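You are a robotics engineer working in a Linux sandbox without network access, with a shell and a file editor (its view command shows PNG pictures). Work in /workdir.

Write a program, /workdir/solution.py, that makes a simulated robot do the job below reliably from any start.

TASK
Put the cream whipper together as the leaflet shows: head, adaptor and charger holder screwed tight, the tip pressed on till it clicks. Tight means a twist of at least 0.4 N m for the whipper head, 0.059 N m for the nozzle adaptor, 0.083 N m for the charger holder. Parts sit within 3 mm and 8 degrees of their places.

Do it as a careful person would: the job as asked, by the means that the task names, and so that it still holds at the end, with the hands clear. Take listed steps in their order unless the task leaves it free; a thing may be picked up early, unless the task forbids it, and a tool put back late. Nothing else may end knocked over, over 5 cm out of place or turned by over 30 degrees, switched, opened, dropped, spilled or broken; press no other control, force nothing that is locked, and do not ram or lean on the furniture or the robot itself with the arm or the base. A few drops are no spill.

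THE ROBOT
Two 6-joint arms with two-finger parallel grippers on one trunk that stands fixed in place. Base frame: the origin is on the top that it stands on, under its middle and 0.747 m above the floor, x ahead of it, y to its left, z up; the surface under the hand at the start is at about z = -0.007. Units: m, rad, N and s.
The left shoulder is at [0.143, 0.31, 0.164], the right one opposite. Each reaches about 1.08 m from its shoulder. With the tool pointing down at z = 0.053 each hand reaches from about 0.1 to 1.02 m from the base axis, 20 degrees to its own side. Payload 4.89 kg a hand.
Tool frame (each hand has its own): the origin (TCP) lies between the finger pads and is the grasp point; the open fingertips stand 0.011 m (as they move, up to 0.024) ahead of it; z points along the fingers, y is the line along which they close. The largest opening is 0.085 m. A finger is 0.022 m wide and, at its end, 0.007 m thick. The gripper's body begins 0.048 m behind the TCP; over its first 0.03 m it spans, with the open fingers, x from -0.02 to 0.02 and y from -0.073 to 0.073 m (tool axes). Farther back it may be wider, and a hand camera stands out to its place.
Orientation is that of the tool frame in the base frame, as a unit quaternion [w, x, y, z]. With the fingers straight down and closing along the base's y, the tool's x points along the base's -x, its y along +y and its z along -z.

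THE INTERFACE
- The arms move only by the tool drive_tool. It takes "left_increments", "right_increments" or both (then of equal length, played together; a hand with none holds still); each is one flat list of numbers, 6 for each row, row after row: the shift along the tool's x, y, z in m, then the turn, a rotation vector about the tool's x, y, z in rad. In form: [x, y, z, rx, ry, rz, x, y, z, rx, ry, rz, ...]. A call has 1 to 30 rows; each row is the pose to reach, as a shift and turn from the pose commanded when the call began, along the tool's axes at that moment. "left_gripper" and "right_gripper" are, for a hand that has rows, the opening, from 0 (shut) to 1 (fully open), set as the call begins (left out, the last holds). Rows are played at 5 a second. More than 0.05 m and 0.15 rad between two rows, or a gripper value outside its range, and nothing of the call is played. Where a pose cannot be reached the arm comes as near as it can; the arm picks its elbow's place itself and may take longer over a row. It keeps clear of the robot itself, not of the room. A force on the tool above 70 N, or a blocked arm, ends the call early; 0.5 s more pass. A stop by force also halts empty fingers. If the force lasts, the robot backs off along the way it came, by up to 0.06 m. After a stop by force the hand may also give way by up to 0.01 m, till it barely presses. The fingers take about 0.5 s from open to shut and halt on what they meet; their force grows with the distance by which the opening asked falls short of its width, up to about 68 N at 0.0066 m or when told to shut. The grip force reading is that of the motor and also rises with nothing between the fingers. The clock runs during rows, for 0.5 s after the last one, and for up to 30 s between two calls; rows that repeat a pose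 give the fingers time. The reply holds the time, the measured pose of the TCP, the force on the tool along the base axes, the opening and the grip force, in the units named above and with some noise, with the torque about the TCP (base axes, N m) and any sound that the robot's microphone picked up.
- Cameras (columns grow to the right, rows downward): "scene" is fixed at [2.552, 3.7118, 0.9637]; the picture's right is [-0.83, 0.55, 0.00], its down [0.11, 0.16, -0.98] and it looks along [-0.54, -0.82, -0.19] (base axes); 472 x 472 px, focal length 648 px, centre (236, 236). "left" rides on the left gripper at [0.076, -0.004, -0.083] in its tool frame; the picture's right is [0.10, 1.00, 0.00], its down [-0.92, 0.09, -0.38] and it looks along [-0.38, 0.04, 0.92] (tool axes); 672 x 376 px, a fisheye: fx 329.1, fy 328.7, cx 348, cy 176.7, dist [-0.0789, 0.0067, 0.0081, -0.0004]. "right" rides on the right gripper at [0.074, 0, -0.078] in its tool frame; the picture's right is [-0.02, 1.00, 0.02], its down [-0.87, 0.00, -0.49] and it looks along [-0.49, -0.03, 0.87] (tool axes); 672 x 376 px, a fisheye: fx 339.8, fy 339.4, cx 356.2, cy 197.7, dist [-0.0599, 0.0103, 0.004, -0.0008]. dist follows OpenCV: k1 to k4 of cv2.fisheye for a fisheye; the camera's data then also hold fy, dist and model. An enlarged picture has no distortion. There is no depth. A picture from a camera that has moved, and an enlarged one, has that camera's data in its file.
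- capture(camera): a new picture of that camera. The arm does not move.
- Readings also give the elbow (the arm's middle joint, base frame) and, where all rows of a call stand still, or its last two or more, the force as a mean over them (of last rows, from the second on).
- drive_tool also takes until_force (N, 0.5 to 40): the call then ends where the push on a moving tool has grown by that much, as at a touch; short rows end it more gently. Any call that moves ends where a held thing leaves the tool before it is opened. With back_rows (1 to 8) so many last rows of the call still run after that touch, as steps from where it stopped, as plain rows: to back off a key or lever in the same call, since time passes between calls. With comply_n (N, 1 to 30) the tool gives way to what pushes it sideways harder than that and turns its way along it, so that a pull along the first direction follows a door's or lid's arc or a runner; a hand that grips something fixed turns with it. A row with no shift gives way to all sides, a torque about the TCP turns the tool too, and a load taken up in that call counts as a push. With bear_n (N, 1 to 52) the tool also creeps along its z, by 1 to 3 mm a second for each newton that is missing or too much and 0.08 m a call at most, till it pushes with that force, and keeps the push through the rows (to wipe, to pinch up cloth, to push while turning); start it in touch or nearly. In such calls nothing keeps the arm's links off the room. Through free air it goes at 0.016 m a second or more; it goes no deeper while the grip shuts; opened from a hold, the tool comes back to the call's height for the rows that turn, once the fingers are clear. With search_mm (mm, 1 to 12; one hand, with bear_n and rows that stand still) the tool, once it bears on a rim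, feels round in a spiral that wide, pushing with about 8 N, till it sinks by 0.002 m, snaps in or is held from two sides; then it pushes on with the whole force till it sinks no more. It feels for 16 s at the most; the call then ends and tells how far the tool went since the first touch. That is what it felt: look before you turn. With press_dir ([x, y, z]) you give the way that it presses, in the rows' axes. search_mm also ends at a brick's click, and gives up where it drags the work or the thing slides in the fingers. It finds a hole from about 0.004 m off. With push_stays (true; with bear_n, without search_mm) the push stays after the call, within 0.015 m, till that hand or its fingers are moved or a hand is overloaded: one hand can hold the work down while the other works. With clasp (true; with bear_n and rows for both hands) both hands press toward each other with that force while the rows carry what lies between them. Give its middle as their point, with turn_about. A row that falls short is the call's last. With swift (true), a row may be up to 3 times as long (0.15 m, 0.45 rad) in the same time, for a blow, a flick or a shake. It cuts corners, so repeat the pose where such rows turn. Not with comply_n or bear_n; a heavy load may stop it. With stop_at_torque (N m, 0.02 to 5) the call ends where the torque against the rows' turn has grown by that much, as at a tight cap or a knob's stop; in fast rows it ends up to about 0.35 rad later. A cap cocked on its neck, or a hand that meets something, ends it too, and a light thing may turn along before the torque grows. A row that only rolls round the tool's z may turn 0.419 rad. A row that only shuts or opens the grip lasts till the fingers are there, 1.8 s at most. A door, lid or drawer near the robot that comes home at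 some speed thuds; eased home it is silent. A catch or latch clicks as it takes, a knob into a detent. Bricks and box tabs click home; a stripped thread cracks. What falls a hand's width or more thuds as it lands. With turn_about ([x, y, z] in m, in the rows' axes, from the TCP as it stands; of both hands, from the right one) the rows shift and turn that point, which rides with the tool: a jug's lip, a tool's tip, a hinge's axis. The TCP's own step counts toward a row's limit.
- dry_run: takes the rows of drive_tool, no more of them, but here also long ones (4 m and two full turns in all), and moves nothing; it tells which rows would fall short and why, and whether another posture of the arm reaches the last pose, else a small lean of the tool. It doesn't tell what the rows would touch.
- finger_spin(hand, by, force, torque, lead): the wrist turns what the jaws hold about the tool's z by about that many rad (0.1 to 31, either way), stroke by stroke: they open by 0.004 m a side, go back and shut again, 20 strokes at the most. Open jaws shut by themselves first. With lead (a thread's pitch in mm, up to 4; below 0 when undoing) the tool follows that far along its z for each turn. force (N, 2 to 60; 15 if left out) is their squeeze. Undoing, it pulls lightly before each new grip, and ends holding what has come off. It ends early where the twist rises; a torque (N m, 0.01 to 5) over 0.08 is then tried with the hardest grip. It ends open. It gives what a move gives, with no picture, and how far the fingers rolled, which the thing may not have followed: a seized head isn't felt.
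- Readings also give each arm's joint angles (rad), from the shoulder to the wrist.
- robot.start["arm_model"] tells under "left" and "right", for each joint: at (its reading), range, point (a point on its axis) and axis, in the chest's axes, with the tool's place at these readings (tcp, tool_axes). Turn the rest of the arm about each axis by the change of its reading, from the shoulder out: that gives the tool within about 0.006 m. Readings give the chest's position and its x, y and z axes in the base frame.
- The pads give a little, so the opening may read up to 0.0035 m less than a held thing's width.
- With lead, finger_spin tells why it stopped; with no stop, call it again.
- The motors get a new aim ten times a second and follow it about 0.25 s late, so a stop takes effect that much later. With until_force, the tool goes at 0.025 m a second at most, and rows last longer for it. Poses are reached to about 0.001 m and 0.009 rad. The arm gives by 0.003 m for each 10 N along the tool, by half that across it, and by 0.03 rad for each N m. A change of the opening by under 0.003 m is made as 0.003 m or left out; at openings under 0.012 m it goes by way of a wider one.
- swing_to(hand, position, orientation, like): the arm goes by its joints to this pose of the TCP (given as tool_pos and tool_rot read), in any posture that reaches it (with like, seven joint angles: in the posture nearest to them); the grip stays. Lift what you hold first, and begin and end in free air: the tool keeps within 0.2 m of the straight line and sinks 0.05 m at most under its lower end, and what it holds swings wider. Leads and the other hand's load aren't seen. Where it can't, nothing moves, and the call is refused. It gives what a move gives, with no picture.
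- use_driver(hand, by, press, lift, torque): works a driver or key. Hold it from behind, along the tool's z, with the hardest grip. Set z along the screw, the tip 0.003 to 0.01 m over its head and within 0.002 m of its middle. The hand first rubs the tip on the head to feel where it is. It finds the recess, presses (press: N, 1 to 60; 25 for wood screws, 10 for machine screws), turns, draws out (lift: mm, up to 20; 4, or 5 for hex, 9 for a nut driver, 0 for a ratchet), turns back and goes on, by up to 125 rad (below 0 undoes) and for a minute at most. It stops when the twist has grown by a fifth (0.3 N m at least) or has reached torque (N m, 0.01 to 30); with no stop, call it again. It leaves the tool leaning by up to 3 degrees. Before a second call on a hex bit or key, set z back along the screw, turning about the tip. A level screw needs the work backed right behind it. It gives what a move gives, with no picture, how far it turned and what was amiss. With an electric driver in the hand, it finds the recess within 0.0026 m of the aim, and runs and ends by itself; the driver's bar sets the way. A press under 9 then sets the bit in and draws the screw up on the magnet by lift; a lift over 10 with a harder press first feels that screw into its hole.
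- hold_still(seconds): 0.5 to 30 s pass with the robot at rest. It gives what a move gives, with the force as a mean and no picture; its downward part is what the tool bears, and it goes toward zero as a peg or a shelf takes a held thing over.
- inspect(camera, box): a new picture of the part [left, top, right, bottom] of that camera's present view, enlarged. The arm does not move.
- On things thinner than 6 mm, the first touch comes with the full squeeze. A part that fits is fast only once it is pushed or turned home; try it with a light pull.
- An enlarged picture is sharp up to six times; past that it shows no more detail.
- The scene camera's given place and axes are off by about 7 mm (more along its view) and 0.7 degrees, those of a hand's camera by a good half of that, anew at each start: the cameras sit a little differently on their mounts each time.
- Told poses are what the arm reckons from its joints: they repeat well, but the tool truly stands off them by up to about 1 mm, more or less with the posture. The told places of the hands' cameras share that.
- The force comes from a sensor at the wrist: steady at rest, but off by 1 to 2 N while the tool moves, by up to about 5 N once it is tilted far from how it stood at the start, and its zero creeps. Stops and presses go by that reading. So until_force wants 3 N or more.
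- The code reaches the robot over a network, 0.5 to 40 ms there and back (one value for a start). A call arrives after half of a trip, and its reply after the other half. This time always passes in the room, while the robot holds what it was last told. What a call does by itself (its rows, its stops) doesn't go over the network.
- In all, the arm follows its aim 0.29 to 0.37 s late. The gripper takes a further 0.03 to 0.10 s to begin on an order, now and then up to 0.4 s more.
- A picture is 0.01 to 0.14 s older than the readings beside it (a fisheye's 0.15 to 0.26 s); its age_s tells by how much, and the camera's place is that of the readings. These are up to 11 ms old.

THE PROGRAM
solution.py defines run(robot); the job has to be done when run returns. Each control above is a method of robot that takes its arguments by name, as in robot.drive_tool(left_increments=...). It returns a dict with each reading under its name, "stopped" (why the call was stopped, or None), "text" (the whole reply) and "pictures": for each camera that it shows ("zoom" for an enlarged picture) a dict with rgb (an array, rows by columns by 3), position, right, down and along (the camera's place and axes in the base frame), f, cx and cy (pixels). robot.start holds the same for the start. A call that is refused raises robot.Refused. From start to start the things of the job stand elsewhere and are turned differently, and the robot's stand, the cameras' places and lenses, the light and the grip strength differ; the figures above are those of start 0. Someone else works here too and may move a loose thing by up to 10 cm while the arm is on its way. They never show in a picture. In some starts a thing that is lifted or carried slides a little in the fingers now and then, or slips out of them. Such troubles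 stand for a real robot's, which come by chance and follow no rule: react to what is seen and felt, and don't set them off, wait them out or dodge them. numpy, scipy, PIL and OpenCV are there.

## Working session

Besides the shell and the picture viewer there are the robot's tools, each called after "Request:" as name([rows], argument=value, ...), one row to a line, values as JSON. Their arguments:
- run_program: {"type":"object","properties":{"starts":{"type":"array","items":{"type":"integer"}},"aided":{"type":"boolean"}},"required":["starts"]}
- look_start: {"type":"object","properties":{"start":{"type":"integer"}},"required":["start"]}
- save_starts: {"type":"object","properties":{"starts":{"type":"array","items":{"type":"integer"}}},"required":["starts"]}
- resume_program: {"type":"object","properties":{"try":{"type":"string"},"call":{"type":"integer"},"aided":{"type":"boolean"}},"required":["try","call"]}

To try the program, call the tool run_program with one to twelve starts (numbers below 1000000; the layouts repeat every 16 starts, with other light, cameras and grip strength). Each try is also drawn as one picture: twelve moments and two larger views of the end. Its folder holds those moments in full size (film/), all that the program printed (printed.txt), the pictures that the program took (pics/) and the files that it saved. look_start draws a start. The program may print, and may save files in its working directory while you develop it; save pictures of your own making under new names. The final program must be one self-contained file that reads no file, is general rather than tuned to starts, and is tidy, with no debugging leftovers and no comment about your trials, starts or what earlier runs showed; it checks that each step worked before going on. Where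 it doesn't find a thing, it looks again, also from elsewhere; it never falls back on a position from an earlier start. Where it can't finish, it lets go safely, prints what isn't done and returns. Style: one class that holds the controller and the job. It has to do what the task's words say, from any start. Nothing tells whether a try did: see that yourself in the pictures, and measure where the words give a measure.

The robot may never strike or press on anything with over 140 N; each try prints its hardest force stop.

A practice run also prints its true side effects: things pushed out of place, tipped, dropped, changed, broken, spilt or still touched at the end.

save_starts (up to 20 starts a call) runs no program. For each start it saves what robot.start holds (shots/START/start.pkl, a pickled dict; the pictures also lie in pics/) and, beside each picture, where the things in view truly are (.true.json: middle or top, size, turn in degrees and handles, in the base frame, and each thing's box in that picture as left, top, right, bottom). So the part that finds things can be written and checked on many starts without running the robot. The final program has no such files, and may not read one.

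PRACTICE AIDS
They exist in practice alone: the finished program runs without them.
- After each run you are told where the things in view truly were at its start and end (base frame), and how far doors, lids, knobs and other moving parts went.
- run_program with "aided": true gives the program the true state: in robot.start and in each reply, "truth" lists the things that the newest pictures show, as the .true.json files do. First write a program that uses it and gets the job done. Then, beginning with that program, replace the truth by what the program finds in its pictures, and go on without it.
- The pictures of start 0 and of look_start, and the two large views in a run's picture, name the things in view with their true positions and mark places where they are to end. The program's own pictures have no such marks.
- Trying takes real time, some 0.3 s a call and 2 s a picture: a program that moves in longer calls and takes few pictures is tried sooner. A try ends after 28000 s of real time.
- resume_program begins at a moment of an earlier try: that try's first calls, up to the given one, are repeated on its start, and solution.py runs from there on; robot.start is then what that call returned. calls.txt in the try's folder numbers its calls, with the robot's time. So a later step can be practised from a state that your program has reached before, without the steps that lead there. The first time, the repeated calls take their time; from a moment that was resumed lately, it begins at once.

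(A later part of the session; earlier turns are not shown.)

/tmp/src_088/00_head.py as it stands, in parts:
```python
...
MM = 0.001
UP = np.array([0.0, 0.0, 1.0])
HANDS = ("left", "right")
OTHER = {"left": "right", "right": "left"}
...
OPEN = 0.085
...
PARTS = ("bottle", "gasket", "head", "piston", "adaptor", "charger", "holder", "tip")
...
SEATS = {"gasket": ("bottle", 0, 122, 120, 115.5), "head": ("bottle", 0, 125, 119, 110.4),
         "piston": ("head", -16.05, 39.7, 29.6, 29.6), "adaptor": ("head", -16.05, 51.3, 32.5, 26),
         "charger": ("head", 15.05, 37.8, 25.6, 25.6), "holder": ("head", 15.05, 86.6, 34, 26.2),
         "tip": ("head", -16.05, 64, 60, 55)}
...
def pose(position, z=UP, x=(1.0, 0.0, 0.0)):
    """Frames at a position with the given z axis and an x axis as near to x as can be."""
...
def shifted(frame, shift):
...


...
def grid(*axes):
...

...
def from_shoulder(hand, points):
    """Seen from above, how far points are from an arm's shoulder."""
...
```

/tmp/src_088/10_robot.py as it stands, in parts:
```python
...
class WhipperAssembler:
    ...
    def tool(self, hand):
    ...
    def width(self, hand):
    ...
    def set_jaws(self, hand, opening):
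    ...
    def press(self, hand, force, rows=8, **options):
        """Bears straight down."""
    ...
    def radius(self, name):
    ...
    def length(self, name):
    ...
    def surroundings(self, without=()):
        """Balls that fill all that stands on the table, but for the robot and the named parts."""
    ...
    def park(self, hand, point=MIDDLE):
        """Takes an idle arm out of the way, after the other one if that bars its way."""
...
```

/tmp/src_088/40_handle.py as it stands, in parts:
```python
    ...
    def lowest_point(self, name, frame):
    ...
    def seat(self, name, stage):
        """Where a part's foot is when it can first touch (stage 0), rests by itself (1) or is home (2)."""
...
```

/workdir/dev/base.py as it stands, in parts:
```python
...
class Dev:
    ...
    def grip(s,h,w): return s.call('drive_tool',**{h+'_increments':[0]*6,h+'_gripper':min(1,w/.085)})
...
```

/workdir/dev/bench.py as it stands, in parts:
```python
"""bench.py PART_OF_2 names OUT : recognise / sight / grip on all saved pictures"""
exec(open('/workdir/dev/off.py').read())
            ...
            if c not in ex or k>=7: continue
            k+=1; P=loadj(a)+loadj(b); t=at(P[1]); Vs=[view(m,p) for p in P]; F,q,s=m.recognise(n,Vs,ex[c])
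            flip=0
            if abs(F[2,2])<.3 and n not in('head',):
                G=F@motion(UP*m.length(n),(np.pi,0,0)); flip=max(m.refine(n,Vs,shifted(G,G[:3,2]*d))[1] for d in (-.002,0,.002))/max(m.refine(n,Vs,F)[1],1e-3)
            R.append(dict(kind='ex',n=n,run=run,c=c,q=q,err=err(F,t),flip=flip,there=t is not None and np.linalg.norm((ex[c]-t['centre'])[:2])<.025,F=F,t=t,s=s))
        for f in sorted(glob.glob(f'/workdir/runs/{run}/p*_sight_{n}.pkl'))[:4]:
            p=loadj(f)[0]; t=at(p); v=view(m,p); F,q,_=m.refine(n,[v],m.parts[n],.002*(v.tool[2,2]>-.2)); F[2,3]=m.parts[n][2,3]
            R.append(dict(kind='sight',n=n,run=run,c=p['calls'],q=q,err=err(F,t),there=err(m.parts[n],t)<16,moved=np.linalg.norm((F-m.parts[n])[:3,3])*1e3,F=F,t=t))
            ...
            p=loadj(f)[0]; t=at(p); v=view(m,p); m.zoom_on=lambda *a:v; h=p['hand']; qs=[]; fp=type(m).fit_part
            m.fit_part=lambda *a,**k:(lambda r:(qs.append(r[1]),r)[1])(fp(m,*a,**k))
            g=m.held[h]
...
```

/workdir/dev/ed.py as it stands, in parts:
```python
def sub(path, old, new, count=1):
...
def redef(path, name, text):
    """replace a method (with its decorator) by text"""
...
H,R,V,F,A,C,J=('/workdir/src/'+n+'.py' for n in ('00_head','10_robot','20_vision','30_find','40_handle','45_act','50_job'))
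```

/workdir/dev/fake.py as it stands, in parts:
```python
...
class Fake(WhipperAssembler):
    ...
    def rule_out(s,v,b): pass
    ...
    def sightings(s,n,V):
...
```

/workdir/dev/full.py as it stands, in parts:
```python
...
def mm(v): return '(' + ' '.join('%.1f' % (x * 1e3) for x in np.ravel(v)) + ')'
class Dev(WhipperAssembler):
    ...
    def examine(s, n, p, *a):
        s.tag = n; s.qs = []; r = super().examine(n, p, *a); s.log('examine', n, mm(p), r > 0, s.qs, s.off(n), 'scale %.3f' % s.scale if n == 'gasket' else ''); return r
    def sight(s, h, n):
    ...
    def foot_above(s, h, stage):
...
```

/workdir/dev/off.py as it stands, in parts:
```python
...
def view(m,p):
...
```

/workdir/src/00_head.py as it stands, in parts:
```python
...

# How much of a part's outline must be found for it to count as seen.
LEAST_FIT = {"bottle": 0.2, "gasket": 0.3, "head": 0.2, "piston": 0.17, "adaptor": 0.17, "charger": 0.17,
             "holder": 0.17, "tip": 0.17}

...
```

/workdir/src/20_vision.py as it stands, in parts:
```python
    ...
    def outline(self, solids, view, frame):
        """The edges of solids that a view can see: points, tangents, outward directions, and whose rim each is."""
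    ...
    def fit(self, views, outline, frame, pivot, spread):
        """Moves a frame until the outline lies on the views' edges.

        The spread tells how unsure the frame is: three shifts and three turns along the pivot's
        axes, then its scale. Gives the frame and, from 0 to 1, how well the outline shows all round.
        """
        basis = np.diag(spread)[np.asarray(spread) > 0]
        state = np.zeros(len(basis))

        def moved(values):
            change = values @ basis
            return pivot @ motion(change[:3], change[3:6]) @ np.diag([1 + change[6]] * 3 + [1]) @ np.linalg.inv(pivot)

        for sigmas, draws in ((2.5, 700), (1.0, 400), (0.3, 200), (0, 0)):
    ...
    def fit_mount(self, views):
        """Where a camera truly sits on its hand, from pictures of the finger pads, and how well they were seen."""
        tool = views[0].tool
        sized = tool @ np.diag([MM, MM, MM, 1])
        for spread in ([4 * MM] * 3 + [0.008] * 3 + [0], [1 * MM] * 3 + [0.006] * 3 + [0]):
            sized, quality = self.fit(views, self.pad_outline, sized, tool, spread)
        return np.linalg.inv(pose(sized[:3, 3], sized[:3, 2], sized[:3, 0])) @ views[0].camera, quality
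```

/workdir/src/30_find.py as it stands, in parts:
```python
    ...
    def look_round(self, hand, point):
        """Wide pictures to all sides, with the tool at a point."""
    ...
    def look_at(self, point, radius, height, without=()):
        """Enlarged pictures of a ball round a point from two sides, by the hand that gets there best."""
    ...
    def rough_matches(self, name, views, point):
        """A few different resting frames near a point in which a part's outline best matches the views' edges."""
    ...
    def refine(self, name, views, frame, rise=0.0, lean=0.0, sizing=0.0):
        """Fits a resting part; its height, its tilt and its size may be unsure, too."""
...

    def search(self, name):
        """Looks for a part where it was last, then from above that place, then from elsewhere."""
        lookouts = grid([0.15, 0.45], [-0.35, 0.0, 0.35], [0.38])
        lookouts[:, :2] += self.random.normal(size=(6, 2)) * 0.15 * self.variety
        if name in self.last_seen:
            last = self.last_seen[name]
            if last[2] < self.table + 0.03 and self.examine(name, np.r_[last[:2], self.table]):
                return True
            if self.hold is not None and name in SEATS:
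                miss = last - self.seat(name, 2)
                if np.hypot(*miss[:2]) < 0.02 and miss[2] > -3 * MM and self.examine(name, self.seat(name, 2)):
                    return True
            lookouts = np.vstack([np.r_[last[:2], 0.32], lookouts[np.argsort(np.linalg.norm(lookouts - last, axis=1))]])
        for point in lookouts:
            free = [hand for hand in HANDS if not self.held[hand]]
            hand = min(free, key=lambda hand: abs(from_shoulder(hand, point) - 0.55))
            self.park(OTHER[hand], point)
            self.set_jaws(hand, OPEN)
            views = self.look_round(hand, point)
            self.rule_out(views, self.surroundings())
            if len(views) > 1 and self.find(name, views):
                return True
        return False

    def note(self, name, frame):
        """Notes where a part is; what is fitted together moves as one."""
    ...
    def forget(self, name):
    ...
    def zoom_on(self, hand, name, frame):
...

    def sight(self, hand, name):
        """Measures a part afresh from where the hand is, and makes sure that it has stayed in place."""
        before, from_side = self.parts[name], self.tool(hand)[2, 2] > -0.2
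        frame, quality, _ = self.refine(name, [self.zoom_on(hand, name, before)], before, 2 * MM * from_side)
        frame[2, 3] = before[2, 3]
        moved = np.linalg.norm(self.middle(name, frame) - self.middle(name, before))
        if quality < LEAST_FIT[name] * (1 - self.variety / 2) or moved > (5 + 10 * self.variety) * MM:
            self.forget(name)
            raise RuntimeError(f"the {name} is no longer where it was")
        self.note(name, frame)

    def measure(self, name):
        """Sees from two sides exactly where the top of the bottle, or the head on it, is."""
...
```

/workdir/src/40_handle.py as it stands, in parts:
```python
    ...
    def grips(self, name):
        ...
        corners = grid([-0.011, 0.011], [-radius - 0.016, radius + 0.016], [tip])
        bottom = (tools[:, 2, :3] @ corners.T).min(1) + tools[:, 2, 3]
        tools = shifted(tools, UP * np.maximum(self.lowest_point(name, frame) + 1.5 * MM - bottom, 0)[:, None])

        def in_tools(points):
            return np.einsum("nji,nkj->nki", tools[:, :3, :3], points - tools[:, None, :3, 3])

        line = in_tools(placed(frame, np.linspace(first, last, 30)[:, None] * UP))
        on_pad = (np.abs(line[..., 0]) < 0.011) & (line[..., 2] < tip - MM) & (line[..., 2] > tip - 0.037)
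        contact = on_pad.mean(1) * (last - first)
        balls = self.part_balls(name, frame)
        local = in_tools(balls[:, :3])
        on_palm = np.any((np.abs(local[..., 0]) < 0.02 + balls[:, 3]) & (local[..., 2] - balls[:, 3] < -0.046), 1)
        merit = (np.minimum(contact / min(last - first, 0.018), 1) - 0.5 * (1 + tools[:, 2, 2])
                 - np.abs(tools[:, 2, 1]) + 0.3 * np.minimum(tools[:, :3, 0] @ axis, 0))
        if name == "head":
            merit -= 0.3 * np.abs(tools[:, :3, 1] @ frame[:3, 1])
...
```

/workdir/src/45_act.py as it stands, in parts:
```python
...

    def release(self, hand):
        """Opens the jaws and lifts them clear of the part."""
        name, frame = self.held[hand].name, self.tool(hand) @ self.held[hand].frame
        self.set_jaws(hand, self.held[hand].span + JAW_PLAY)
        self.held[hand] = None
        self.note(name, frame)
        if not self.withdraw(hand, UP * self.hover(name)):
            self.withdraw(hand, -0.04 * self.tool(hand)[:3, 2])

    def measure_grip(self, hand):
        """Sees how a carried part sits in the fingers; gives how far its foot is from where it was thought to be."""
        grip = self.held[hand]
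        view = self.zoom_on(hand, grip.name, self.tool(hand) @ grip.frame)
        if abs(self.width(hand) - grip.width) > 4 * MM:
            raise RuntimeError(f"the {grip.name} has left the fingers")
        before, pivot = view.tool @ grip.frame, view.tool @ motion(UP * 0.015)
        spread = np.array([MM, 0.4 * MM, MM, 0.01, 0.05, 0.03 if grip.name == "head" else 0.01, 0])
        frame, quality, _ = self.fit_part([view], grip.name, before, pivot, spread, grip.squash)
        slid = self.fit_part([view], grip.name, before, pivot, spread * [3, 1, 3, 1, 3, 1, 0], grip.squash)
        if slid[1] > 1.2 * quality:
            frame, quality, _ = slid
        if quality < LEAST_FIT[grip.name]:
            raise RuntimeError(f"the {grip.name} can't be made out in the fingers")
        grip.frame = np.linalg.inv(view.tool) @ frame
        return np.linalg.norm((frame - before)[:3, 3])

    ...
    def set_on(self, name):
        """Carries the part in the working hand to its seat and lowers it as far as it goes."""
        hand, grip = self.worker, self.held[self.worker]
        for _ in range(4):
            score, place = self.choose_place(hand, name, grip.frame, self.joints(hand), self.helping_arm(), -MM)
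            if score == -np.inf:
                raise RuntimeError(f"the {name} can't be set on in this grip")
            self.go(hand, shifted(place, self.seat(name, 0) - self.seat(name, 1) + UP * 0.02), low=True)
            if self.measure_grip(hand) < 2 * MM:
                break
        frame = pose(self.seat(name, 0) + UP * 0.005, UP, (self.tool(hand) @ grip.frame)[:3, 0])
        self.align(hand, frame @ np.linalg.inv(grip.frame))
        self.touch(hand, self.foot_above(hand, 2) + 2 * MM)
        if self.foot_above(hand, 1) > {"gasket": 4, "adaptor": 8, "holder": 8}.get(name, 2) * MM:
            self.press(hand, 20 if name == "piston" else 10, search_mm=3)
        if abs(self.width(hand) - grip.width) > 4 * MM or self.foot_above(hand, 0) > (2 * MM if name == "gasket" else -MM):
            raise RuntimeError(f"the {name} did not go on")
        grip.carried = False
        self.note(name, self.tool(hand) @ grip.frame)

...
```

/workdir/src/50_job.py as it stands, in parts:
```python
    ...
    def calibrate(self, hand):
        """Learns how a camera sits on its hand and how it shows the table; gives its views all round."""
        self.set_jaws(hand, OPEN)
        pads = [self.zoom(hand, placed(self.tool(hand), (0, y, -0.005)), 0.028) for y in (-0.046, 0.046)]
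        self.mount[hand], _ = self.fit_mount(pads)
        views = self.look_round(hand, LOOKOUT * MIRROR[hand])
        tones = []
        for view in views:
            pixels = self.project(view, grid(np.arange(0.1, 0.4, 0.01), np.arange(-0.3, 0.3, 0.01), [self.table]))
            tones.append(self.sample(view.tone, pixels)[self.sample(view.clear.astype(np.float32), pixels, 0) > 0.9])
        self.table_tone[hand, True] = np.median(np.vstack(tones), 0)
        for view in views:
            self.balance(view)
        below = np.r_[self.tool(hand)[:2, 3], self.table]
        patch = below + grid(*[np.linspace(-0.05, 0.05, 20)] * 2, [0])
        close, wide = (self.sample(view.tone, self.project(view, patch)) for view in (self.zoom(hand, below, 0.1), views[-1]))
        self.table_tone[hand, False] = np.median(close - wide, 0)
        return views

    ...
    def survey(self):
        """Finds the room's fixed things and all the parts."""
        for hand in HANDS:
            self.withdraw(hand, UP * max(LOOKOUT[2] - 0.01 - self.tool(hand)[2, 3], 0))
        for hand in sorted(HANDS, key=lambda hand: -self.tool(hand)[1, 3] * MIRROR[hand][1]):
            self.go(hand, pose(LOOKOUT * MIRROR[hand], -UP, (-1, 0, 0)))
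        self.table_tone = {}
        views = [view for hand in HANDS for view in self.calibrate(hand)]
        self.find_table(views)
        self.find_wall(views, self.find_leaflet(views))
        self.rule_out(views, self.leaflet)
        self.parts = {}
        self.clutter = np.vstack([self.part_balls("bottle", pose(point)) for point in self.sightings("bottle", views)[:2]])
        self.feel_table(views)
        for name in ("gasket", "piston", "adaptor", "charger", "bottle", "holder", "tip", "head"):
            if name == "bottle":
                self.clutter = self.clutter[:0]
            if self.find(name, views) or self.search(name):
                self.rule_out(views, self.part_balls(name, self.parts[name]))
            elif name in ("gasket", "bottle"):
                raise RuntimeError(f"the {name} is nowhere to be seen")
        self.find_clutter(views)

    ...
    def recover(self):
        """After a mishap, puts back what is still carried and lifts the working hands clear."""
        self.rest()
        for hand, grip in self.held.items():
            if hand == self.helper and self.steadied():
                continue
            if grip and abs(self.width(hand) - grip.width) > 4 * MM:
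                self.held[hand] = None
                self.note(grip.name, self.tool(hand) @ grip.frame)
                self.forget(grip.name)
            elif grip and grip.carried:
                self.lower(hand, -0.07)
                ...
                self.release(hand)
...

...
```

```bash
cd /workdir/dev && grep -n "fit_part\|refine(\|recognise(\|self.fit(" ../src/*.py fake.py full.py | cut -c1-190; cat fake.py; cat fk.sh
```

```text
../src/20_vision.py:244:    def fit_part(self, views, name, frame, pivot, spread, squash=1.0):
../src/20_vision.py:248:        sized, quality = self.fit(views, lambda view, at: self.outline(solids, view, at), sized, pivot, spread)
../src/20_vision.py:274:            sized, quality = self.fit(views, self.pad_outline, sized, tool, spread)
../src/30_find.py:241:    def refine(self, name, views, frame, rise=0.0, lean=0.0, sizing=0.0):
../src/30_find.py:245:        return self.fit_part(views, name, frame, pose(self.middle(name, frame)), spread)
../src/30_find.py:247:    def recognise(self, name, views, point):
../src/30_find.py:250:        fits = [self.refine(name, views, frame, sizing=sizing) for frame in self.rough_matches(name, views, point)]
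../src/30_find.py:252:        leaning = self.refine(name, views, flat[0], 2 * MM, 0.1, sizing)
../src/30_find.py:265:        frame, quality, scale = self.recognise(name, views, point)
../src/30_find.py:323:        frame, quality, _ = self.refine(name, [self.zoom_on(hand, name, before)], before, 2 * MM * from_side)
../src/30_find.py:340:        frame, quality, _ = max((self.fit_part(views, name, start, pose(top), spread) for start in starts),
../src/45_act.py:36:        frame, quality, _ = self.fit_part([view], grip.name, before, pivot, spread, grip.squash)
../src/45_act.py:37:        slid = self.fit_part([view], grip.name, before, pivot, spread * [3, 1, 3, 1, 3, 1, 0], grip.squash)
fake.py:69:    def fit_part(s,v,n,F,*a,**k): return F.copy(),1.0,s.scale
fake.py:72:    def recognise(s,n,V,p): return s.true[n].copy(),1.0*(np.linalg.norm((s.middle(n,s.true[n])-p)[:2])<.025),s.scale
full.py:51:    def fit_part(s, views, name, *a, **k):
full.py:52:        r = super().fit_part(views, name, *a, **k); s.qs.append(round(float(r[1]), 2)); return r
"""kinematic stand-in for the robot: exercises planning and control flow only"""
exec(open('/workdir/dev/worlds.py').read())
import traceback
def mm(v): return '(' + ' '.join('%.0f' % (x * 1e3) for x in np.ravel(v)) + ')'
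class Fake(WhipperAssembler):
    def __init__(s,w,seed=0,slip=0.0,force=None):
        super().__init__(SimpleNamespace(start=pickle.load(open('/workdir/shots/0/start.pkl','rb'))))
        s.__dict__.update(world(w)); s.true=dict(s.parts); s.rng=np.random.default_rng(seed); s.slip=slip; s.events=[]; s.calls=0; s.between={h:0 for h in HANDS}; s.force=dict(force or {}); s.worst=1
        for h in HANDS: s.put(h,s.solve(h,pose(LOOKOUT*MIRROR[h],-UP,(-1,0,0)))[0])
    def put(s,h,q):
        F=s.skeleton(h,q)[0][0]; s.reading[h+'_joint angles']=np.insert(q,2,0); s.reading[h+'_tool_pos']=F[:3,3]; s.reading[h+'_tool_rot']=np.roll(Rotation.from_matrix(F[:3,:3]).as_quat(),1)
    def call(s,control,**k):
        global JOINT_LOW,JOINT_HIGH
        s.calls+=1
        if control=='drive_tool':
            h='left' if 'left_increments' in k else 'right'; T=s.tool(h); A=motion(k.get('turn_about',(0,0,0)))
            if h+'_gripper' in k:
                w=k[h+'_gripper']*OPEN; s.reading[h+'_grip_width']=max(w,s.between[h])
                if w>s.between[h]: s.between[h]=0
            keep=JOINT_LOW,JOINT_HIGH; JOINT_LOW=JOINT_LOW-[.2,.2,.1,.2,.3,.07]; JOINT_HIGH=JOINT_HIGH+[.2,.2,.05,.2,.3,.07]
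            for row in np.reshape(k[h+'_increments'],(-1,6)):
                F=T@A@motion(row[:3],row[3:])@np.linalg.inv(A); Q=[q for f in (1,-1) for q in s.solve(h,F,f) if not np.isnan(q[0])]
                q=min(Q,key=lambda q:np.abs(q-s.joints(h)).max()) if Q else None
                if q is None or np.abs(q-s.joints(h)).max()>.7: s.events.append('UNREACH '+'<'.join(f.name for f in traceback.extract_stack()[::-1][2:6])); break
                s.put(h,q)
            JOINT_LOW,JOINT_HIGH=keep
            if 'stop_at_torque' in k: s.turns=getattr(s,'turns',0)+1; return {'stopped':s.turns%8==0,'text':''}
        return {'stopped':None,'text':'stopped'}
    def grasp(s,h,n,carried=False):
        s.between[h]=s.span(n,s.tool(h))*(.45 if n=='gasket' else 1); super().grasp(h,n,carried)
        if carried: s.will=s.rng.random()<s.slip or n in s.force
    def release(s,h):
        n=s.held[h].name; super().release(h); s.true[n]=s.parts[n].copy()
        if traceback.extract_stack()[-2].name in('put_down','recover'):
            F=s.parts[n]; c=np.r_[s.middle(n,F)[:2],s.table]; z=F[2,2]
            up={'gasket':np.sign(z+1e-3),'head':1 if z>.7 else -1 if z<-.7 else 0}.get(n,np.round(z*.55))
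            if up: s.true[n]=pose(c+UP*(up<0)*s.length('valve port' if n=='head' else n),UP*up,np.cross(F[:3,1],UP*up) if abs(F[2,1])<.7 else F[:3,0])
    def follow(s,h,route):
        g=s.held[h]
        if g and g.carried and s.will:
            s.will=False; route=route[:max(3,int(len(route)*s.rng.uniform(.1,.95)))]; super().follow(h,route); n=g.name
            s.drop(n,s.tool(h)[:3,3]); s.between[h]=0; s.reading[h+'_grip_width']=0; raise RuntimeError('slip')
        super().follow(h,route)
    def drop(s,n,at):
        kinds={}
        for a in s.attitudes(n): kinds.setdefault(tuple(a[2,:3].round(2)),[]).append(a)
        if n=='gasket': kinds={k:v for k,v in kinds.items() if abs(k[2])>.99}
        elif n!='head': kinds={k:v for k,v in kinds.items() if abs(k[2])<.1}
        if n in s.force: kinds={k:v for k,v in kinds.items() if abs(k[2]-s.force[n])<.2}
        L=s.leaflet[:,:3].reshape(22,17,3); LF=pose(L[0,0],UP,L[0,-1]-L[0,0]); ext=seen_from(LF,L[-1,-1]); b=np.vstack([MAST,s.surroundings([n])])
        for _ in range(200):
            p=np.r_[at[:2],s.table]+heading(s.rng.uniform(0,7))*s.rng.uniform(.01,.18)
            A=list(kinds.values())[s.rng.integers(len(kinds))]; A=A[s.rng.integers(len(A))]
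            def gap(p): a=s.part_balls(n,shifted(A,p)); return (np.linalg.norm(a[:,None,:3]-b[:,:3],axis=2)-a[:,3:]-b[:,3]).min()
            x,y,_=seen_from(LF,p)
            if x>-.01 and -.05<y/ext[1]<1.05:
                p=p-LF[:3,0]*x
                while gap(p)<-.004: p=p-LF[:3,0]*.002
                p=p-LF[:3,0]*s.rng.uniform(0,.06)
            if gap(p)>-.004 and s.on_map(s.edge_distance,p)>.01 and (s.floor(s.part_balls(n,shifted(A,p))[:,:3])==s.table).all() and all(p@w<d for w,d in s.walls): break
        F=shifted(A,p); s.force.pop(n,0); s.true[n]=F; s.events.append('slip %s %s up=%s gap %.0f'%(n,mm(p[:2]),F[2,:3].round(1),gap(p)*1e3))
    def touch(s,h,d,speed=0):
        who=traceback.extract_stack()[-2].name
        s.lower(h,s.foot_above(h,1) if who=='set_on' else d-{'feel_top':.005,'put_down':.004,'settle':.005,'recover':0,'drag':.006}[who]); return True
    def twist(s,h): return 1.0*bool(s.held[h])
    def zoom(s,h,p,r): s.calls+=1; return SimpleNamespace(tool=s.tool(h))
    def look(s,h): s.calls+=1; return SimpleNamespace(tool=s.tool(h))
    def rule_out(s,v,b): pass
    def fit_part(s,v,n,F,*a,**k): return F.copy(),1.0,s.scale
    def sightings(s,n,V):
        p=np.r_[s.middle(n,s.true[n])[:2],s.table]; return [p] if np.linalg.norm((V[0].tool[:3,3]-p)[:2])<.4 else []
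    def recognise(s,n,V,p): return s.true[n].copy(),1.0*(np.linalg.norm((s.middle(n,s.true[n])-p)[:2])<.025),s.scale
    def relocate(s,n,spots=None):
        s.events.append('reloc '+n); super().relocate(n,spots); s.events[-1]+=' -> %s %.1f'%(mm(s.parts[n][:2,3]),s.parts[n][2,2])
    def drag(s,n):
        h,T,sh=c=s.choose_drag(n) or (None,)*3; s.choose_drag=lambda n: h and c
        try: super().drag(n)
        finally: del s.choose_drag
        s.true[n]=shifted(s.true[n],sh*.7); s.events.insert(-1,'drag %s lean %.0f'%(mm(sh[:2]),np.degrees(np.arccos(-T[2,2]))))
    def choose_site(s):
        t=time.time(); r=super().choose_site(); s.events.append('site %s %s %.0fs'%(r and s.helper,r and mm(s.site[:2]),time.time()-t)); return r
    def report(s,e):
        if not isinstance(e,RuntimeError): raise e
        if str(e)!='slip': s.events.append('!! %s [%s]'%(e,'<'.join(f.name for f in traceback.extract_tb(e.__traceback__)[::-1][:-1])))
    def job(s):
        ok=all(s.persist(s.add,n) for n in PARTS[1:]); return s.persist(s.clear_away) and ok
def trial(w,seed=0,slip=0.0,force=None):
    m=Fake(w,seed,slip,force); t=time.time(); ok=m.job(); ev=[(k,len(list(g))) for k,g in itertools.groupby(m.events)]
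    print(w,seed,'OK' if ok else 'FAILED',m.calls,'calls %.0fs'%(time.time()-t),'|',' | '.join(k+(' x%d'%n if n>1 else '') for k,n in ev),flush=True); return m
def brief(m): return ' | '.join(k+(' x%d'%n if n>1 else '') for k,n in [(k,len(list(g))) for k,g in itertools.groupby([e for e in m.events if not re.fullmatch('reloc \\w+|site .*',e)])]).replace('relocate<relocate<','').replace('<add]',']')
def setup(w,n,seed,force=None):
    m=Fake(w,seed,0,force); f=f'/tmp/S{w}.pkl'
    if not os.path.exists(f): m.choose_site(); pickle.dump({k:getattr(m,k) for k in ('helper','worker','site','hold')},open(f,'wb'))
    m.__dict__.update(pickle.load(open(f,'rb'))); at=m.parts[n][:3,3]+(m.site-m.parts[n][:3,3])*m.rng.uniform()
    if n!='bottle':
        m.note('bottle',pose(m.site))
        for k in PARTS[1:PARTS.index(n)]:
            m.note(k,pose(m.seat(k,2),UP,heading(m.rng.uniform(0,7)))); m.fitted[k]=np.linalg.inv(m.parts['bottle'])@m.parts[k]
        m.put(m.worker,m.parking(m.worker)); m.put(m.helper,m.hold); m.grasp(m.helper,'bottle'); m.true=dict(m.parts)
    m.drop(n,at); m.parts[n]=m.true[n].copy(); return m
def case(w,n,seed,force=None):
    m=setup(w,n,seed,force); t=time.time(); ok=m.persist(m.add,n) if n!='bottle' else m.persist(m.arrange)
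    print('OK' if ok else 'FAILED',w.replace('067_start',''),seed,'%.0fs'%(time.time()-t),brief(m),flush=True); return m
if __name__=='__main__' and len(sys.argv)>3 and sys.argv[3]=='cases':
    ATTEMPTS=5; names=sys.argv[4].split(',') if len(sys.argv)>4 else PARTS
    for i in range(int(sys.argv[2])+int(sys.argv[1]),10**6,2):
        r=np.random.default_rng(i); case(ALL[r.integers(len(ALL))],names[r.integers(len(names))],i)
elif __name__=='__main__' and len(sys.argv)>1:
    part,seed,slip=int(sys.argv[1]),int(sys.argv[2]),float(sys.argv[3])
    for i,w in enumerate(ALL):
        if i%2==part: trial(w,seed+i,slip,eval(sys.argv[4]) if len(sys.argv)>4 else None)
#!/bin/bash
cd /workdir/dev; export OMP_NUM_THREADS=1 OPENBLAS_NUM_THREADS=1
(timeout ${T:-560} python3 fake.py 0 "$@" > /tmp/f0.txt 2>&1 & timeout ${T:-560} python3 fake.py 1 "$@" > /tmp/f1.txt 2>&1; wait)
cat /tmp/f0.txt /tmp/f1.txt | sed 's/relocate<relocate<//g; s/<add\]/]/g; s/067_start//; s/| reloc bottle -> ([^)]*) 1.0//' > /tmp/f.txt
```

```bash
cd /workdir/dev && grep -n "all_round\|one_sided" ../src/*.py | head; grep -n "foot tip\|HOME tip\|snap" ../runs/085_start1{61,63,67,69,70,71,72,73,74}/log.txt | cut -c1-200 | sed 's/..\/runs\/085_//'; tail -25 ../runs/087_start175/log.txt | cut -c1-220
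```

```text
../src/20_vision.py:241:        one_sided = np.linalg.norm(found @ np.vstack([line[2] @ line[0].camera[:3, :2].T for line in lines]))
../src/20_vision.py:242:        return moved(state) @ frame, (found.sum() - 0.8 * one_sided) / len(found)
start161/log.txt:171:#625 foot tip (-0.0 -0.1 1.4)
start161/log.txt:172:#625 foot tip (-0.0 -0.1 1.4)
start161/log.txt:175:#632    . L {'bear_n': 32} ['heard: snap'] (461.5 -90.3 240.5) F [-5.2, 2.1, 30.5] M [0.09, 0.0, -0.02] w 0.0
start161/log.txt:176:#634 HOME tip (0.4) ERR (0.2 -0.1 0.0) tilt 0/0
start163/log.txt:192:#630 foot tip (-0.1 0.2 1.0)
start163/log.txt:193:#630 foot tip (-0.1 0.2 1.0)
start163/log.txt:196:#638    . R {'bear_n': 32} ['heard: snap'] (347.0 155.5 227.5) F [-2.0, -0.4, 32.3] M [-0.07, 0.17, 0.0] w 0.0
start163/log.txt:197:#640 HOME tip (-0.4) ERR (-0.6 -0.2 -0.6) tilt 0/1
start167/log.txt:203:#726 foot tip (-0.3 0.1 2.4)
start167/log.txt:205:#727 foot tip (-0.1 1.4 0.6)
start167/log.txt:209:#736    . R {'bear_n': 50} ['heard: snap'] (194.3 25.1 237.7) F [-0.7, -4.0, 51.2] M [-0.02, 0.2, 0.03] w 0.0
start167/log.txt:210:#738 HOME tip (-0.8) ERR (0.1 -1.9 0.6) tilt 0/0
start169/log.txt:195:#705 foot tip (-0.1 0.1 5.5)
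start169/log.txt:197:#706 foot tip (-1.0 1.3 2.6)
start169/log.txt:200:#714    . R {'bear_n': 32} ['heard: snap'] (191.1 48.7 225.3) F [-3.6, -4.6, 32.7] M [-0.16, 0.33, 0.06] w 0.0
start169/log.txt:201:#716 HOME tip (0.4) ERR (-0.0 0.7 0.2) tilt 0/0
start170/log.txt:245:#946 foot tip (0.2 -0.0 2.3)
start170/log.txt:247:#947 foot tip (1.5 1.1 -1.0)
start170/log.txt:250:#954    . R {'bear_n': 32} ['heard: snap'] (193.8 24.6 231.3) F [-4.4, 0.3, 26.5] M [-0.09, -0.18, -0.03] w 0.0
start170/log.txt:251:#956 HOME tip (0.4) ERR (0.2 -0.1 0.6) tilt 0/0
start171/log.txt:173:#653 foot tip (-0.5 -0.3 3.4)
start171/log.txt:175:#654 foot tip (-0.5 -1.0 -0.4)
start171/log.txt:179:#662    . R {'bear_n': 50} ['heard: snap'] (186.6 35.0 237.2) F [-3.4, -1.9, 50.9] M [-0.27, 0.17, -0.03] w 0.0
start171/log.txt:180:#664 HOME tip (-0.2) ERR (-0.3 -0.5 0.2) tilt 0/0
start172/log.txt:199:#755 foot tip (-0.6 0.1 2.6)
start172/log.txt:201:#756 foot tip (-1.8 0.8 0.5)
start172/log.txt:204:#764    . R {'bear_n': 32} ['heard: snap'] (150.0 -96.8 224.2) F [-2.7, -2.1, 30.9] M [-0.06, 0.06, 0.01] w 0.0
start172/log.txt:205:#766 HOME tip (0.6) ERR (-0.4 -1.1 -0.3) tilt 0/1
start173/log.txt:470:#693 foot tip (0.5 0.0 5.2)
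start173/log.txt:472:#694 foot tip (1.3 1.2 3.1)
start173/log.txt:518:#754 foot tip (-0.8 0.4 4.9)
start173/log.txt:520:#755 foot tip (0.3 1.4 2.9)
start173/log.txt:588:#837 foot tip (0.1 0.7 4.2)
start173/log.txt:590:#838 foot tip (1.7 1.3 2.4)
start173/log.txt:598:#846    . R {'bear_n': 50} ['heard: snap', 'stops so far: 1, the hardest at 70 N'] (251.4 -85.1 231.6) F [-5.0, -6.4, 48.5] M [-0.18, 0.09, -0.03] w 0.0
start173/log.txt:600:#848 HOME tip (0.1) ERR (-0.1 -2.2 -0.2) tilt 0/2
start174/log.txt:184:#673 foot tip (0.1 -0.3 4.1)
start174/log.txt:185:#674    . R {'bear_n': 10, 'search_mm': 3} ['the right tool went since the first touch: [0.0002, -0.0007, -0.0071]', 'heard: snap', 'stopped in row 8 (right hand): it 
start174/log.txt:186:#674 foot tip (-0.2 -0.0 -4.8)
start174/log.txt:189:#683 HOME tip (0.4) ERR (-0.2 0.2 -0.2) tilt 0/1
#476 grip tip [0.41, 0.4] (0.2 0.0 -0.2) 0.9deg ERR (0.3 0.4 -0.1) tilt 1/2
#484    . R {'until_force': 4} ['stopped in row 6 (right hand): the force on the tool changed by as much as was asked'] (282.9 -43.2 195.6) F [-4.0, -6.0, 2.4] M [-0.3, 0.03, -1.12] w 0.0163
#487    . R {'bear_n': 8} [] (282.6 -42.6 195.1) F [-4.6, -6.2, 5.3] M [-0.27, 0.1, -1.08] w 0.0163
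#490    . R {'bear_n': 14} [] (282.7 -43.1 194.3) F [-2.4, -5.5, 12.6] M [-0.18, 0.16, -1.09] w 0.0163
#493    . R {'bear_n': 20} [] (282.4 -42.7 192.3) F [-3.1, -3.3, 17.7] M [-0.11, 0.21, -1.13] w 0.0163
#496    . R {'bear_n': 28} [] (282.4 -42.7 191.2) F [-0.9, -5.5, 27.1] M [-0.09, 0.32, -1.15] w 0.0163
```

```bash
cd /workdir/dev && python3 - <<'P'
exec(open('ed.py').read())
# ---- fit results
sub(V,'return moved(state) @ frame, (found.sum() - 0.8 * one_sided) / len(found)','return moved(state) @ frame, found.mean(), found.mean() - 0.8 * one_sided / len(found)')
sub(V,'''axes, then its scale. Gives the frame and, from 0 to 1, how well the outline shows all round.
''','''axes, then its scale. Gives the frame, how much of the outline was found (0 to 1), and how
        much of that lies all round rather than on one side.
''')
redef(V,'fit_part','''
    def fit_part(self, views, name, frame, pivot, spread, squash=1.0):
        solids = self.solids(name)
        sized = frame @ np.diag([*(np.array([1, squash, 1]) * MM * self.scale), 1])
        sized, quality, all_round = self.fit(views, lambda view, at: self.outline(solids, view, at), sized, pivot, spread)
        return SimpleNamespace(frame=pose(sized[:3, 3], sized[:3, 2], sized[:3, 0]), quality=quality,
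                               all_round=all_round, scale=np.linalg.norm(sized[:3, 2]) / MM)
''')
sub(V,'sized, quality = self.fit(views, self.pad_outline, sized, tool, spread)','sized = self.fit(views, self.pad_outline, sized, tool, spread)[0]')
sub(V,'''from pictures of the finger pads, and how well they were seen."""''','''from pictures of the finger pads."""''')
sub(V,'@ views[0].camera, quality','@ views[0].camera')
sub(J,'self.mount[hand], _ = self.fit_mount(pads)','self.mount[hand] = self.fit_mount(pads)')
sub(H,'''# How much of a part's outline must be found for it to count as seen.
LEAST_FIT = {"bottle": 0.2, "gasket": 0.3, "head": 0.2, "piston": 0.17, "adaptor": 0.17, "charger": 0.17,
             "holder": 0.17, "tip": 0.17}''','''# How much of a part's outline must be found for it to count as seen, and by what factor for that to be sure.
LEAST_FIT = dict.fromkeys(PARTS, 0.125) | {"bottle": 0.17, "gasket": 0.2, "head": 0.14}
SURE = 1.7''')
redef(F,'recognise','''
    def recognise(self, name, views, point):
        """The best fit of a part near a point, where it lies flat or leans on something."""
        def height(fit):
            return self.lowest_point(name, fit.frame) - self.table

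        sizing = 0.03 if name == "gasket" and "bottle" not in self.parts else 0
        fits = [self.refine(name, views, frame, sizing=sizing) for frame in self.rough_matches(name, views, point)]
        flat = max(fits, key=lambda fit: fit.quality * (1 if height(fit) < 3 * MM else 0.85))
        leaning = self.refine(name, views, flat.frame, 2 * MM, 0.1, sizing)
        if height(leaning) < -3 * MM or 0.8 * leaning.quality < flat.quality:
            return flat
        if height(leaning) < 3.5 * MM:
            leaning.frame = shifted(leaning.frame, -UP * height(leaning))
        return leaning
''')
redef(F,'examine','''
    def examine(self, name, point, best=0.0):
        """Looks closely at a place and notes the part if it shows better than so far; gives how well it has shown."""
        middle = point + UP * (0.07 if name == "bottle" else 0.015)
        try:
            views = self.look_at(middle, max(self.length(name) / 2, 1.2 * self.radius(name)) + 0.022, 0.15)
        except RuntimeError:
            return best
        fit = self.recognise(name, views, point)
        if fit.all_round / LEAST_FIT[name] < max(best, 1):
            return best
        self.scale = fit.scale
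        self.note(name, fit.frame)
        return fit.all_round / LEAST_FIT[name]
''')
redef(F,'find','''
    def find(self, name, points, best=0.0):
        """Examines places until a part is surely at one of them; gives how well it has shown, or 0."""
        for point in points:
            if best < SURE:
                best = self.examine(name, point, best)
        return best
''')
redef(F,'search','''
    def search(self, name):
        """Looks for a part where it was last, then from above that place, then from elsewhere."""
        lookouts = grid([0.15, 0.45], [-0.35, 0.0, 0.35], [0.38])
        lookouts[:, :2] += self.random.normal(size=(6, 2)) * 0.15 * self.variety
        seats, best = [self.seat(name, 2)] if self.hold is not None and name in SEATS else [], 0.0
        if name in self.last_seen:
            last = self.last_seen[name]
            near = [seat for seat in seats if np.hypot(*(last - seat)[:2]) < 0.02 and last[2] > seat[2] - 3 * MM]
            best = self.find(name, [np.r_[last[:2], self.table]] if last[2] < self.table + 0.03 else near)
            lookouts = np.vstack([np.r_[last[:2], 0.32], lookouts[np.argsort(np.linalg.norm(lookouts - last, axis=1))]])
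        for count, point in enumerate(lookouts):
            if best > SURE or (best and count > 12 * self.variety):
                break
            free = [hand for hand in HANDS if not self.held[hand]]
            hand = min(free, key=lambda hand: abs(from_shoulder(hand, point) - 0.55))
            self.park(OTHER[hand], point)
            self.set_jaws(hand, OPEN)
            views = self.look_round(hand, point)
            self.rule_out(views, self.surroundings())
            if len(views) > 1:
                best = self.find(name, self.sightings(name, views), best)
        return best or self.find(name, seats)
''')
redef(F,'sight','''
    def sight(self, hand, name):
        """Measures a part afresh from where the hand is, and makes sure that it has stayed in place."""
        before, from_side = self.parts[name], self.tool(hand)[2, 2] > -0.2
        fit = self.refine(name, [self.zoom_on(hand, name, before)], before, 2 * MM * from_side)
        fit.frame[2, 3] = before[2, 3]
        moved = np.linalg.norm(self.middle(name, fit.frame) - self.middle(name, before))
        if fit.quality < LEAST_FIT[name] * (1.35 - self.variety) or moved > (5 + 10 * self.variety) * MM:
            self.forget(name)
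            raise RuntimeError(f"the {name} is no longer where it was")
        self.note(name, fit.frame)
''')
sub(F,'''        frame, quality, _ = max((self.fit_part(views, name, start, pose(top), spread) for start in starts),
                                key=lambda fit: fit[1])
        if quality < 0.7 * LEAST_FIT[name]:
            raise RuntimeError(f"the {name} can't be made out")
        frame[2, 3] = self.parts[name][2, 3]
        self.note(name, frame)''','''        fit = max((self.fit_part(views, name, start, pose(top), spread) for start in starts), key=lambda fit: fit.quality)
        if fit.quality < LEAST_FIT[name]:
            raise RuntimeError(f"the {name} can't be made out")
        fit.frame[2, 3] = frame[2, 3]
        self.note(name, fit.frame)''')
sub(J,'if self.find(name, views) or self.search(name):','if self.find(name, self.sightings(name, views)) or self.search(name):')
sub(C,'''        frame, quality, _ = self.fit_part([view], grip.name, before, pivot, spread, grip.squash)
        slid = self.fit_part([view], grip.name, before, pivot, spread * [3, 1, 3, 1, 3, 1, 0], grip.squash)
        if slid[1] > 1.2 * quality:
            frame, quality, _ = slid
        if quality < LEAST_FIT[grip.name]:
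            raise RuntimeError(f"the {grip.name} can't be made out in the fingers")
        grip.frame = np.linalg.inv(view.tool) @ frame
        return np.linalg.norm((frame - before)[:3, 3])''','''        fit = self.fit_part([view], grip.name, before, pivot, spread, grip.squash)
        slid = self.fit_part([view], grip.name, before, pivot, spread * [3, 1, 3, 1, 3, 1, 0], grip.squash)
        if slid.quality > max(1.2 * fit.quality, 1.8 * LEAST_FIT[grip.name]):
            fit = slid
        if fit.quality < LEAST_FIT[grip.name]:
            raise RuntimeError(f"the {grip.name} can't be made out in the fingers")
        grip.frame = np.linalg.inv(view.tool) @ fit.frame
        return np.linalg.norm((fit.frame - before)[:3, 3])''')
# ---- tip
sub(C,'''        if self.foot_above(hand, 1) > {"gasket": 4, "adaptor": 8, "holder": 8}.get(name, 2) * MM:
            self.press(hand, 20 if name == "piston" else 10, search_mm=3)
        if abs(self.width(hand) - grip.width) > 4 * MM or self.foot_above(hand, 0) > (2 * MM if name == "gasket" else -MM):''',
'''        if name == "tip":
            self.press(hand, 26)
        if self.foot_above(hand, 1) > {"gasket": 4, "adaptor": 8, "holder": 8}.get(name, 2) * MM:
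            self.press(hand, {"piston": 20, "tip": 36}.get(name, 10), search_mm=3)
        if self.lost(hand) or self.foot_above(hand, 0) > {"gasket": 2, "tip": -1.5}.get(name, -1) * MM:''')
sub(C,'''        if abs(self.width(hand) - grip.width) > 4 * MM:
            raise RuntimeError(f"the {grip.name} has left''','''        if self.lost(hand):
            raise RuntimeError(f"the {grip.name} has left''')
sub(C,'''    def release(self, hand):''','''    def lost(self, hand):
        return abs(self.width(hand) - self.held[hand].width) > 4 * MM

    def release(self, hand):''')
sub(J,'if grip and abs(self.width(hand) - grip.width) > 4 * MM:','if grip and self.lost(hand):')
# ---- grips deep enough on lying parts
sub(A,'''        on_pad = (np.abs(line[..., 0]) < 0.011) & (line[..., 2] < tip - MM) & (line[..., 2] > tip - 0.037)''',
'''        depth = tip - line[..., 2]
        on_pad = (np.abs(line[..., 0]) < 0.011) & (depth > (2.5 - 1.5 * abs(axis[2])) * MM) & (depth < 0.037)''')
s=open('full.py').read()
s=s.replace("s.qs.append(round(float(r[1]), 2))","s.qs.append(round(float(r.quality), 2))").replace("mm(p), r > 0, s.qs","mm(p), 'x%d' % (r * 10), s.qs")
open('full.py','w').write(s)
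s=open('fake.py').read()
s=s.replace("return F.copy(),1.0,s.scale","return SimpleNamespace(frame=F.copy(),quality=1.0,all_round=1.0,scale=s.scale)")
s=s.replace("return s.true[n].copy(),1.0*(np.linalg.norm((s.middle(n,s.true[n])-p)[:2])<.025),s.scale","return SimpleNamespace(frame=s.true[n].copy(),all_round=1.0*(np.linalg.norm((s.middle(n,s.true[n])-p)[:2])<.025),scale=s.scale)")
open('fake.py','w').write(s)
s=open('bench.py').read()
s=s.replace("F,q,s=m.recognise(n,Vs,ex[c])","z=m.recognise(n,Vs,ex[c]); F,q,s=z.frame,z.all_round,z.scale").replace("G[:3,2]*d))[1]","G[:3,2]*d)).quality").replace("m.refine(n,Vs,F)[1]","m.refine(n,Vs,F).quality")
s=s.replace("F,q,_=m.refine(n,[v],m.parts[n],.002*(v.tool[2,2]>-.2));","z=m.refine(n,[v],m.parts[n],.002*(v.tool[2,2]>-.2)); F,q=z.frame,z.quality;").replace("qs.append(r[1])","qs.append(r.quality)")
open('bench.py','w').write(s)
P
./bench.sh adaptor,holder,tip J
```

```text
adaptor ex 34 q med 0.29 low 0.22(104@67) 0.22(99@68) 0.22(96@68) | err med 0.7 1.76(167@67) 1.44(172@67) 1.39(99@68) | flip med 0.44 0.52(172@414) 0.52(100@67) 0.50(107@70) | false 0.01(104@522) 0.01(110@403) 0.01(161@364)
adaptor sight 25 q med 0.35 low 0.25(100@396) 0.26(172@425) 0.26(167@474) | err med 1.0 2.42(104@564) 2.00(99@568) 1.68(171@467) | false 0.01(104@513) 0.01(110@393)
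adaptor grip 49 q med 0.38 low 0.28(100@406) 0.29(100@403) 0.30(104@573) | err med 1.1 2.82(100@440) 2.73(102@327) 2.14(102@324)
holder ex 37 q med 0.31 low 0.21(100@192) 0.23(161@88) 0.26(172@91) | err med 0.8 1.62(173@492) 1.57(174@123) 1.47(167@90) | flip med 0.62 0.85(108@91) 0.84(175@92) 0.79(105@90) | false 0.08(172@116) 0.05(172@109) 0.05(167@107)
holder sight 26 q med 0.30 low 0.23(100@517) 0.24(170@577) 0.25(167@564) | err med 0.9 4.43(170@577) 3.60(167@564) 3.36(170@500)
holder grip 42 q med 0.35 low 0.22(171@573) 0.23(167@575) 0.23(175@409) | err med 1.3 5.86(160@723) 3.41(167@620) 3.35(160@727)
tip ex 40 q med 0.42 low 0.23(163@603) 0.24(173@664) 0.25(169@602) | err med 0.8 2.41(173@728) 2.14(173@797) 1.81(173@639) | flip med 0.52 0.81(174@130) 0.70(110@96) 0.68(161@123) | false 0.19(170@139) 0.11(173@102) 0.10(160@175)
tip sight 28 q med 0.44 low 0.35(163@614) 0.36(175@547) 0.36(169@686) | err med 0.9 3.69(173@676) 2.31(163@581) 2.15(173@643)
tip grip 50 q med 0.35 low 0.15(175@554) 0.16(175@528) 0.21(174@636) | err med 0.9 2.47(173@683) 2.38(175@528) 1.98(173@650)
```

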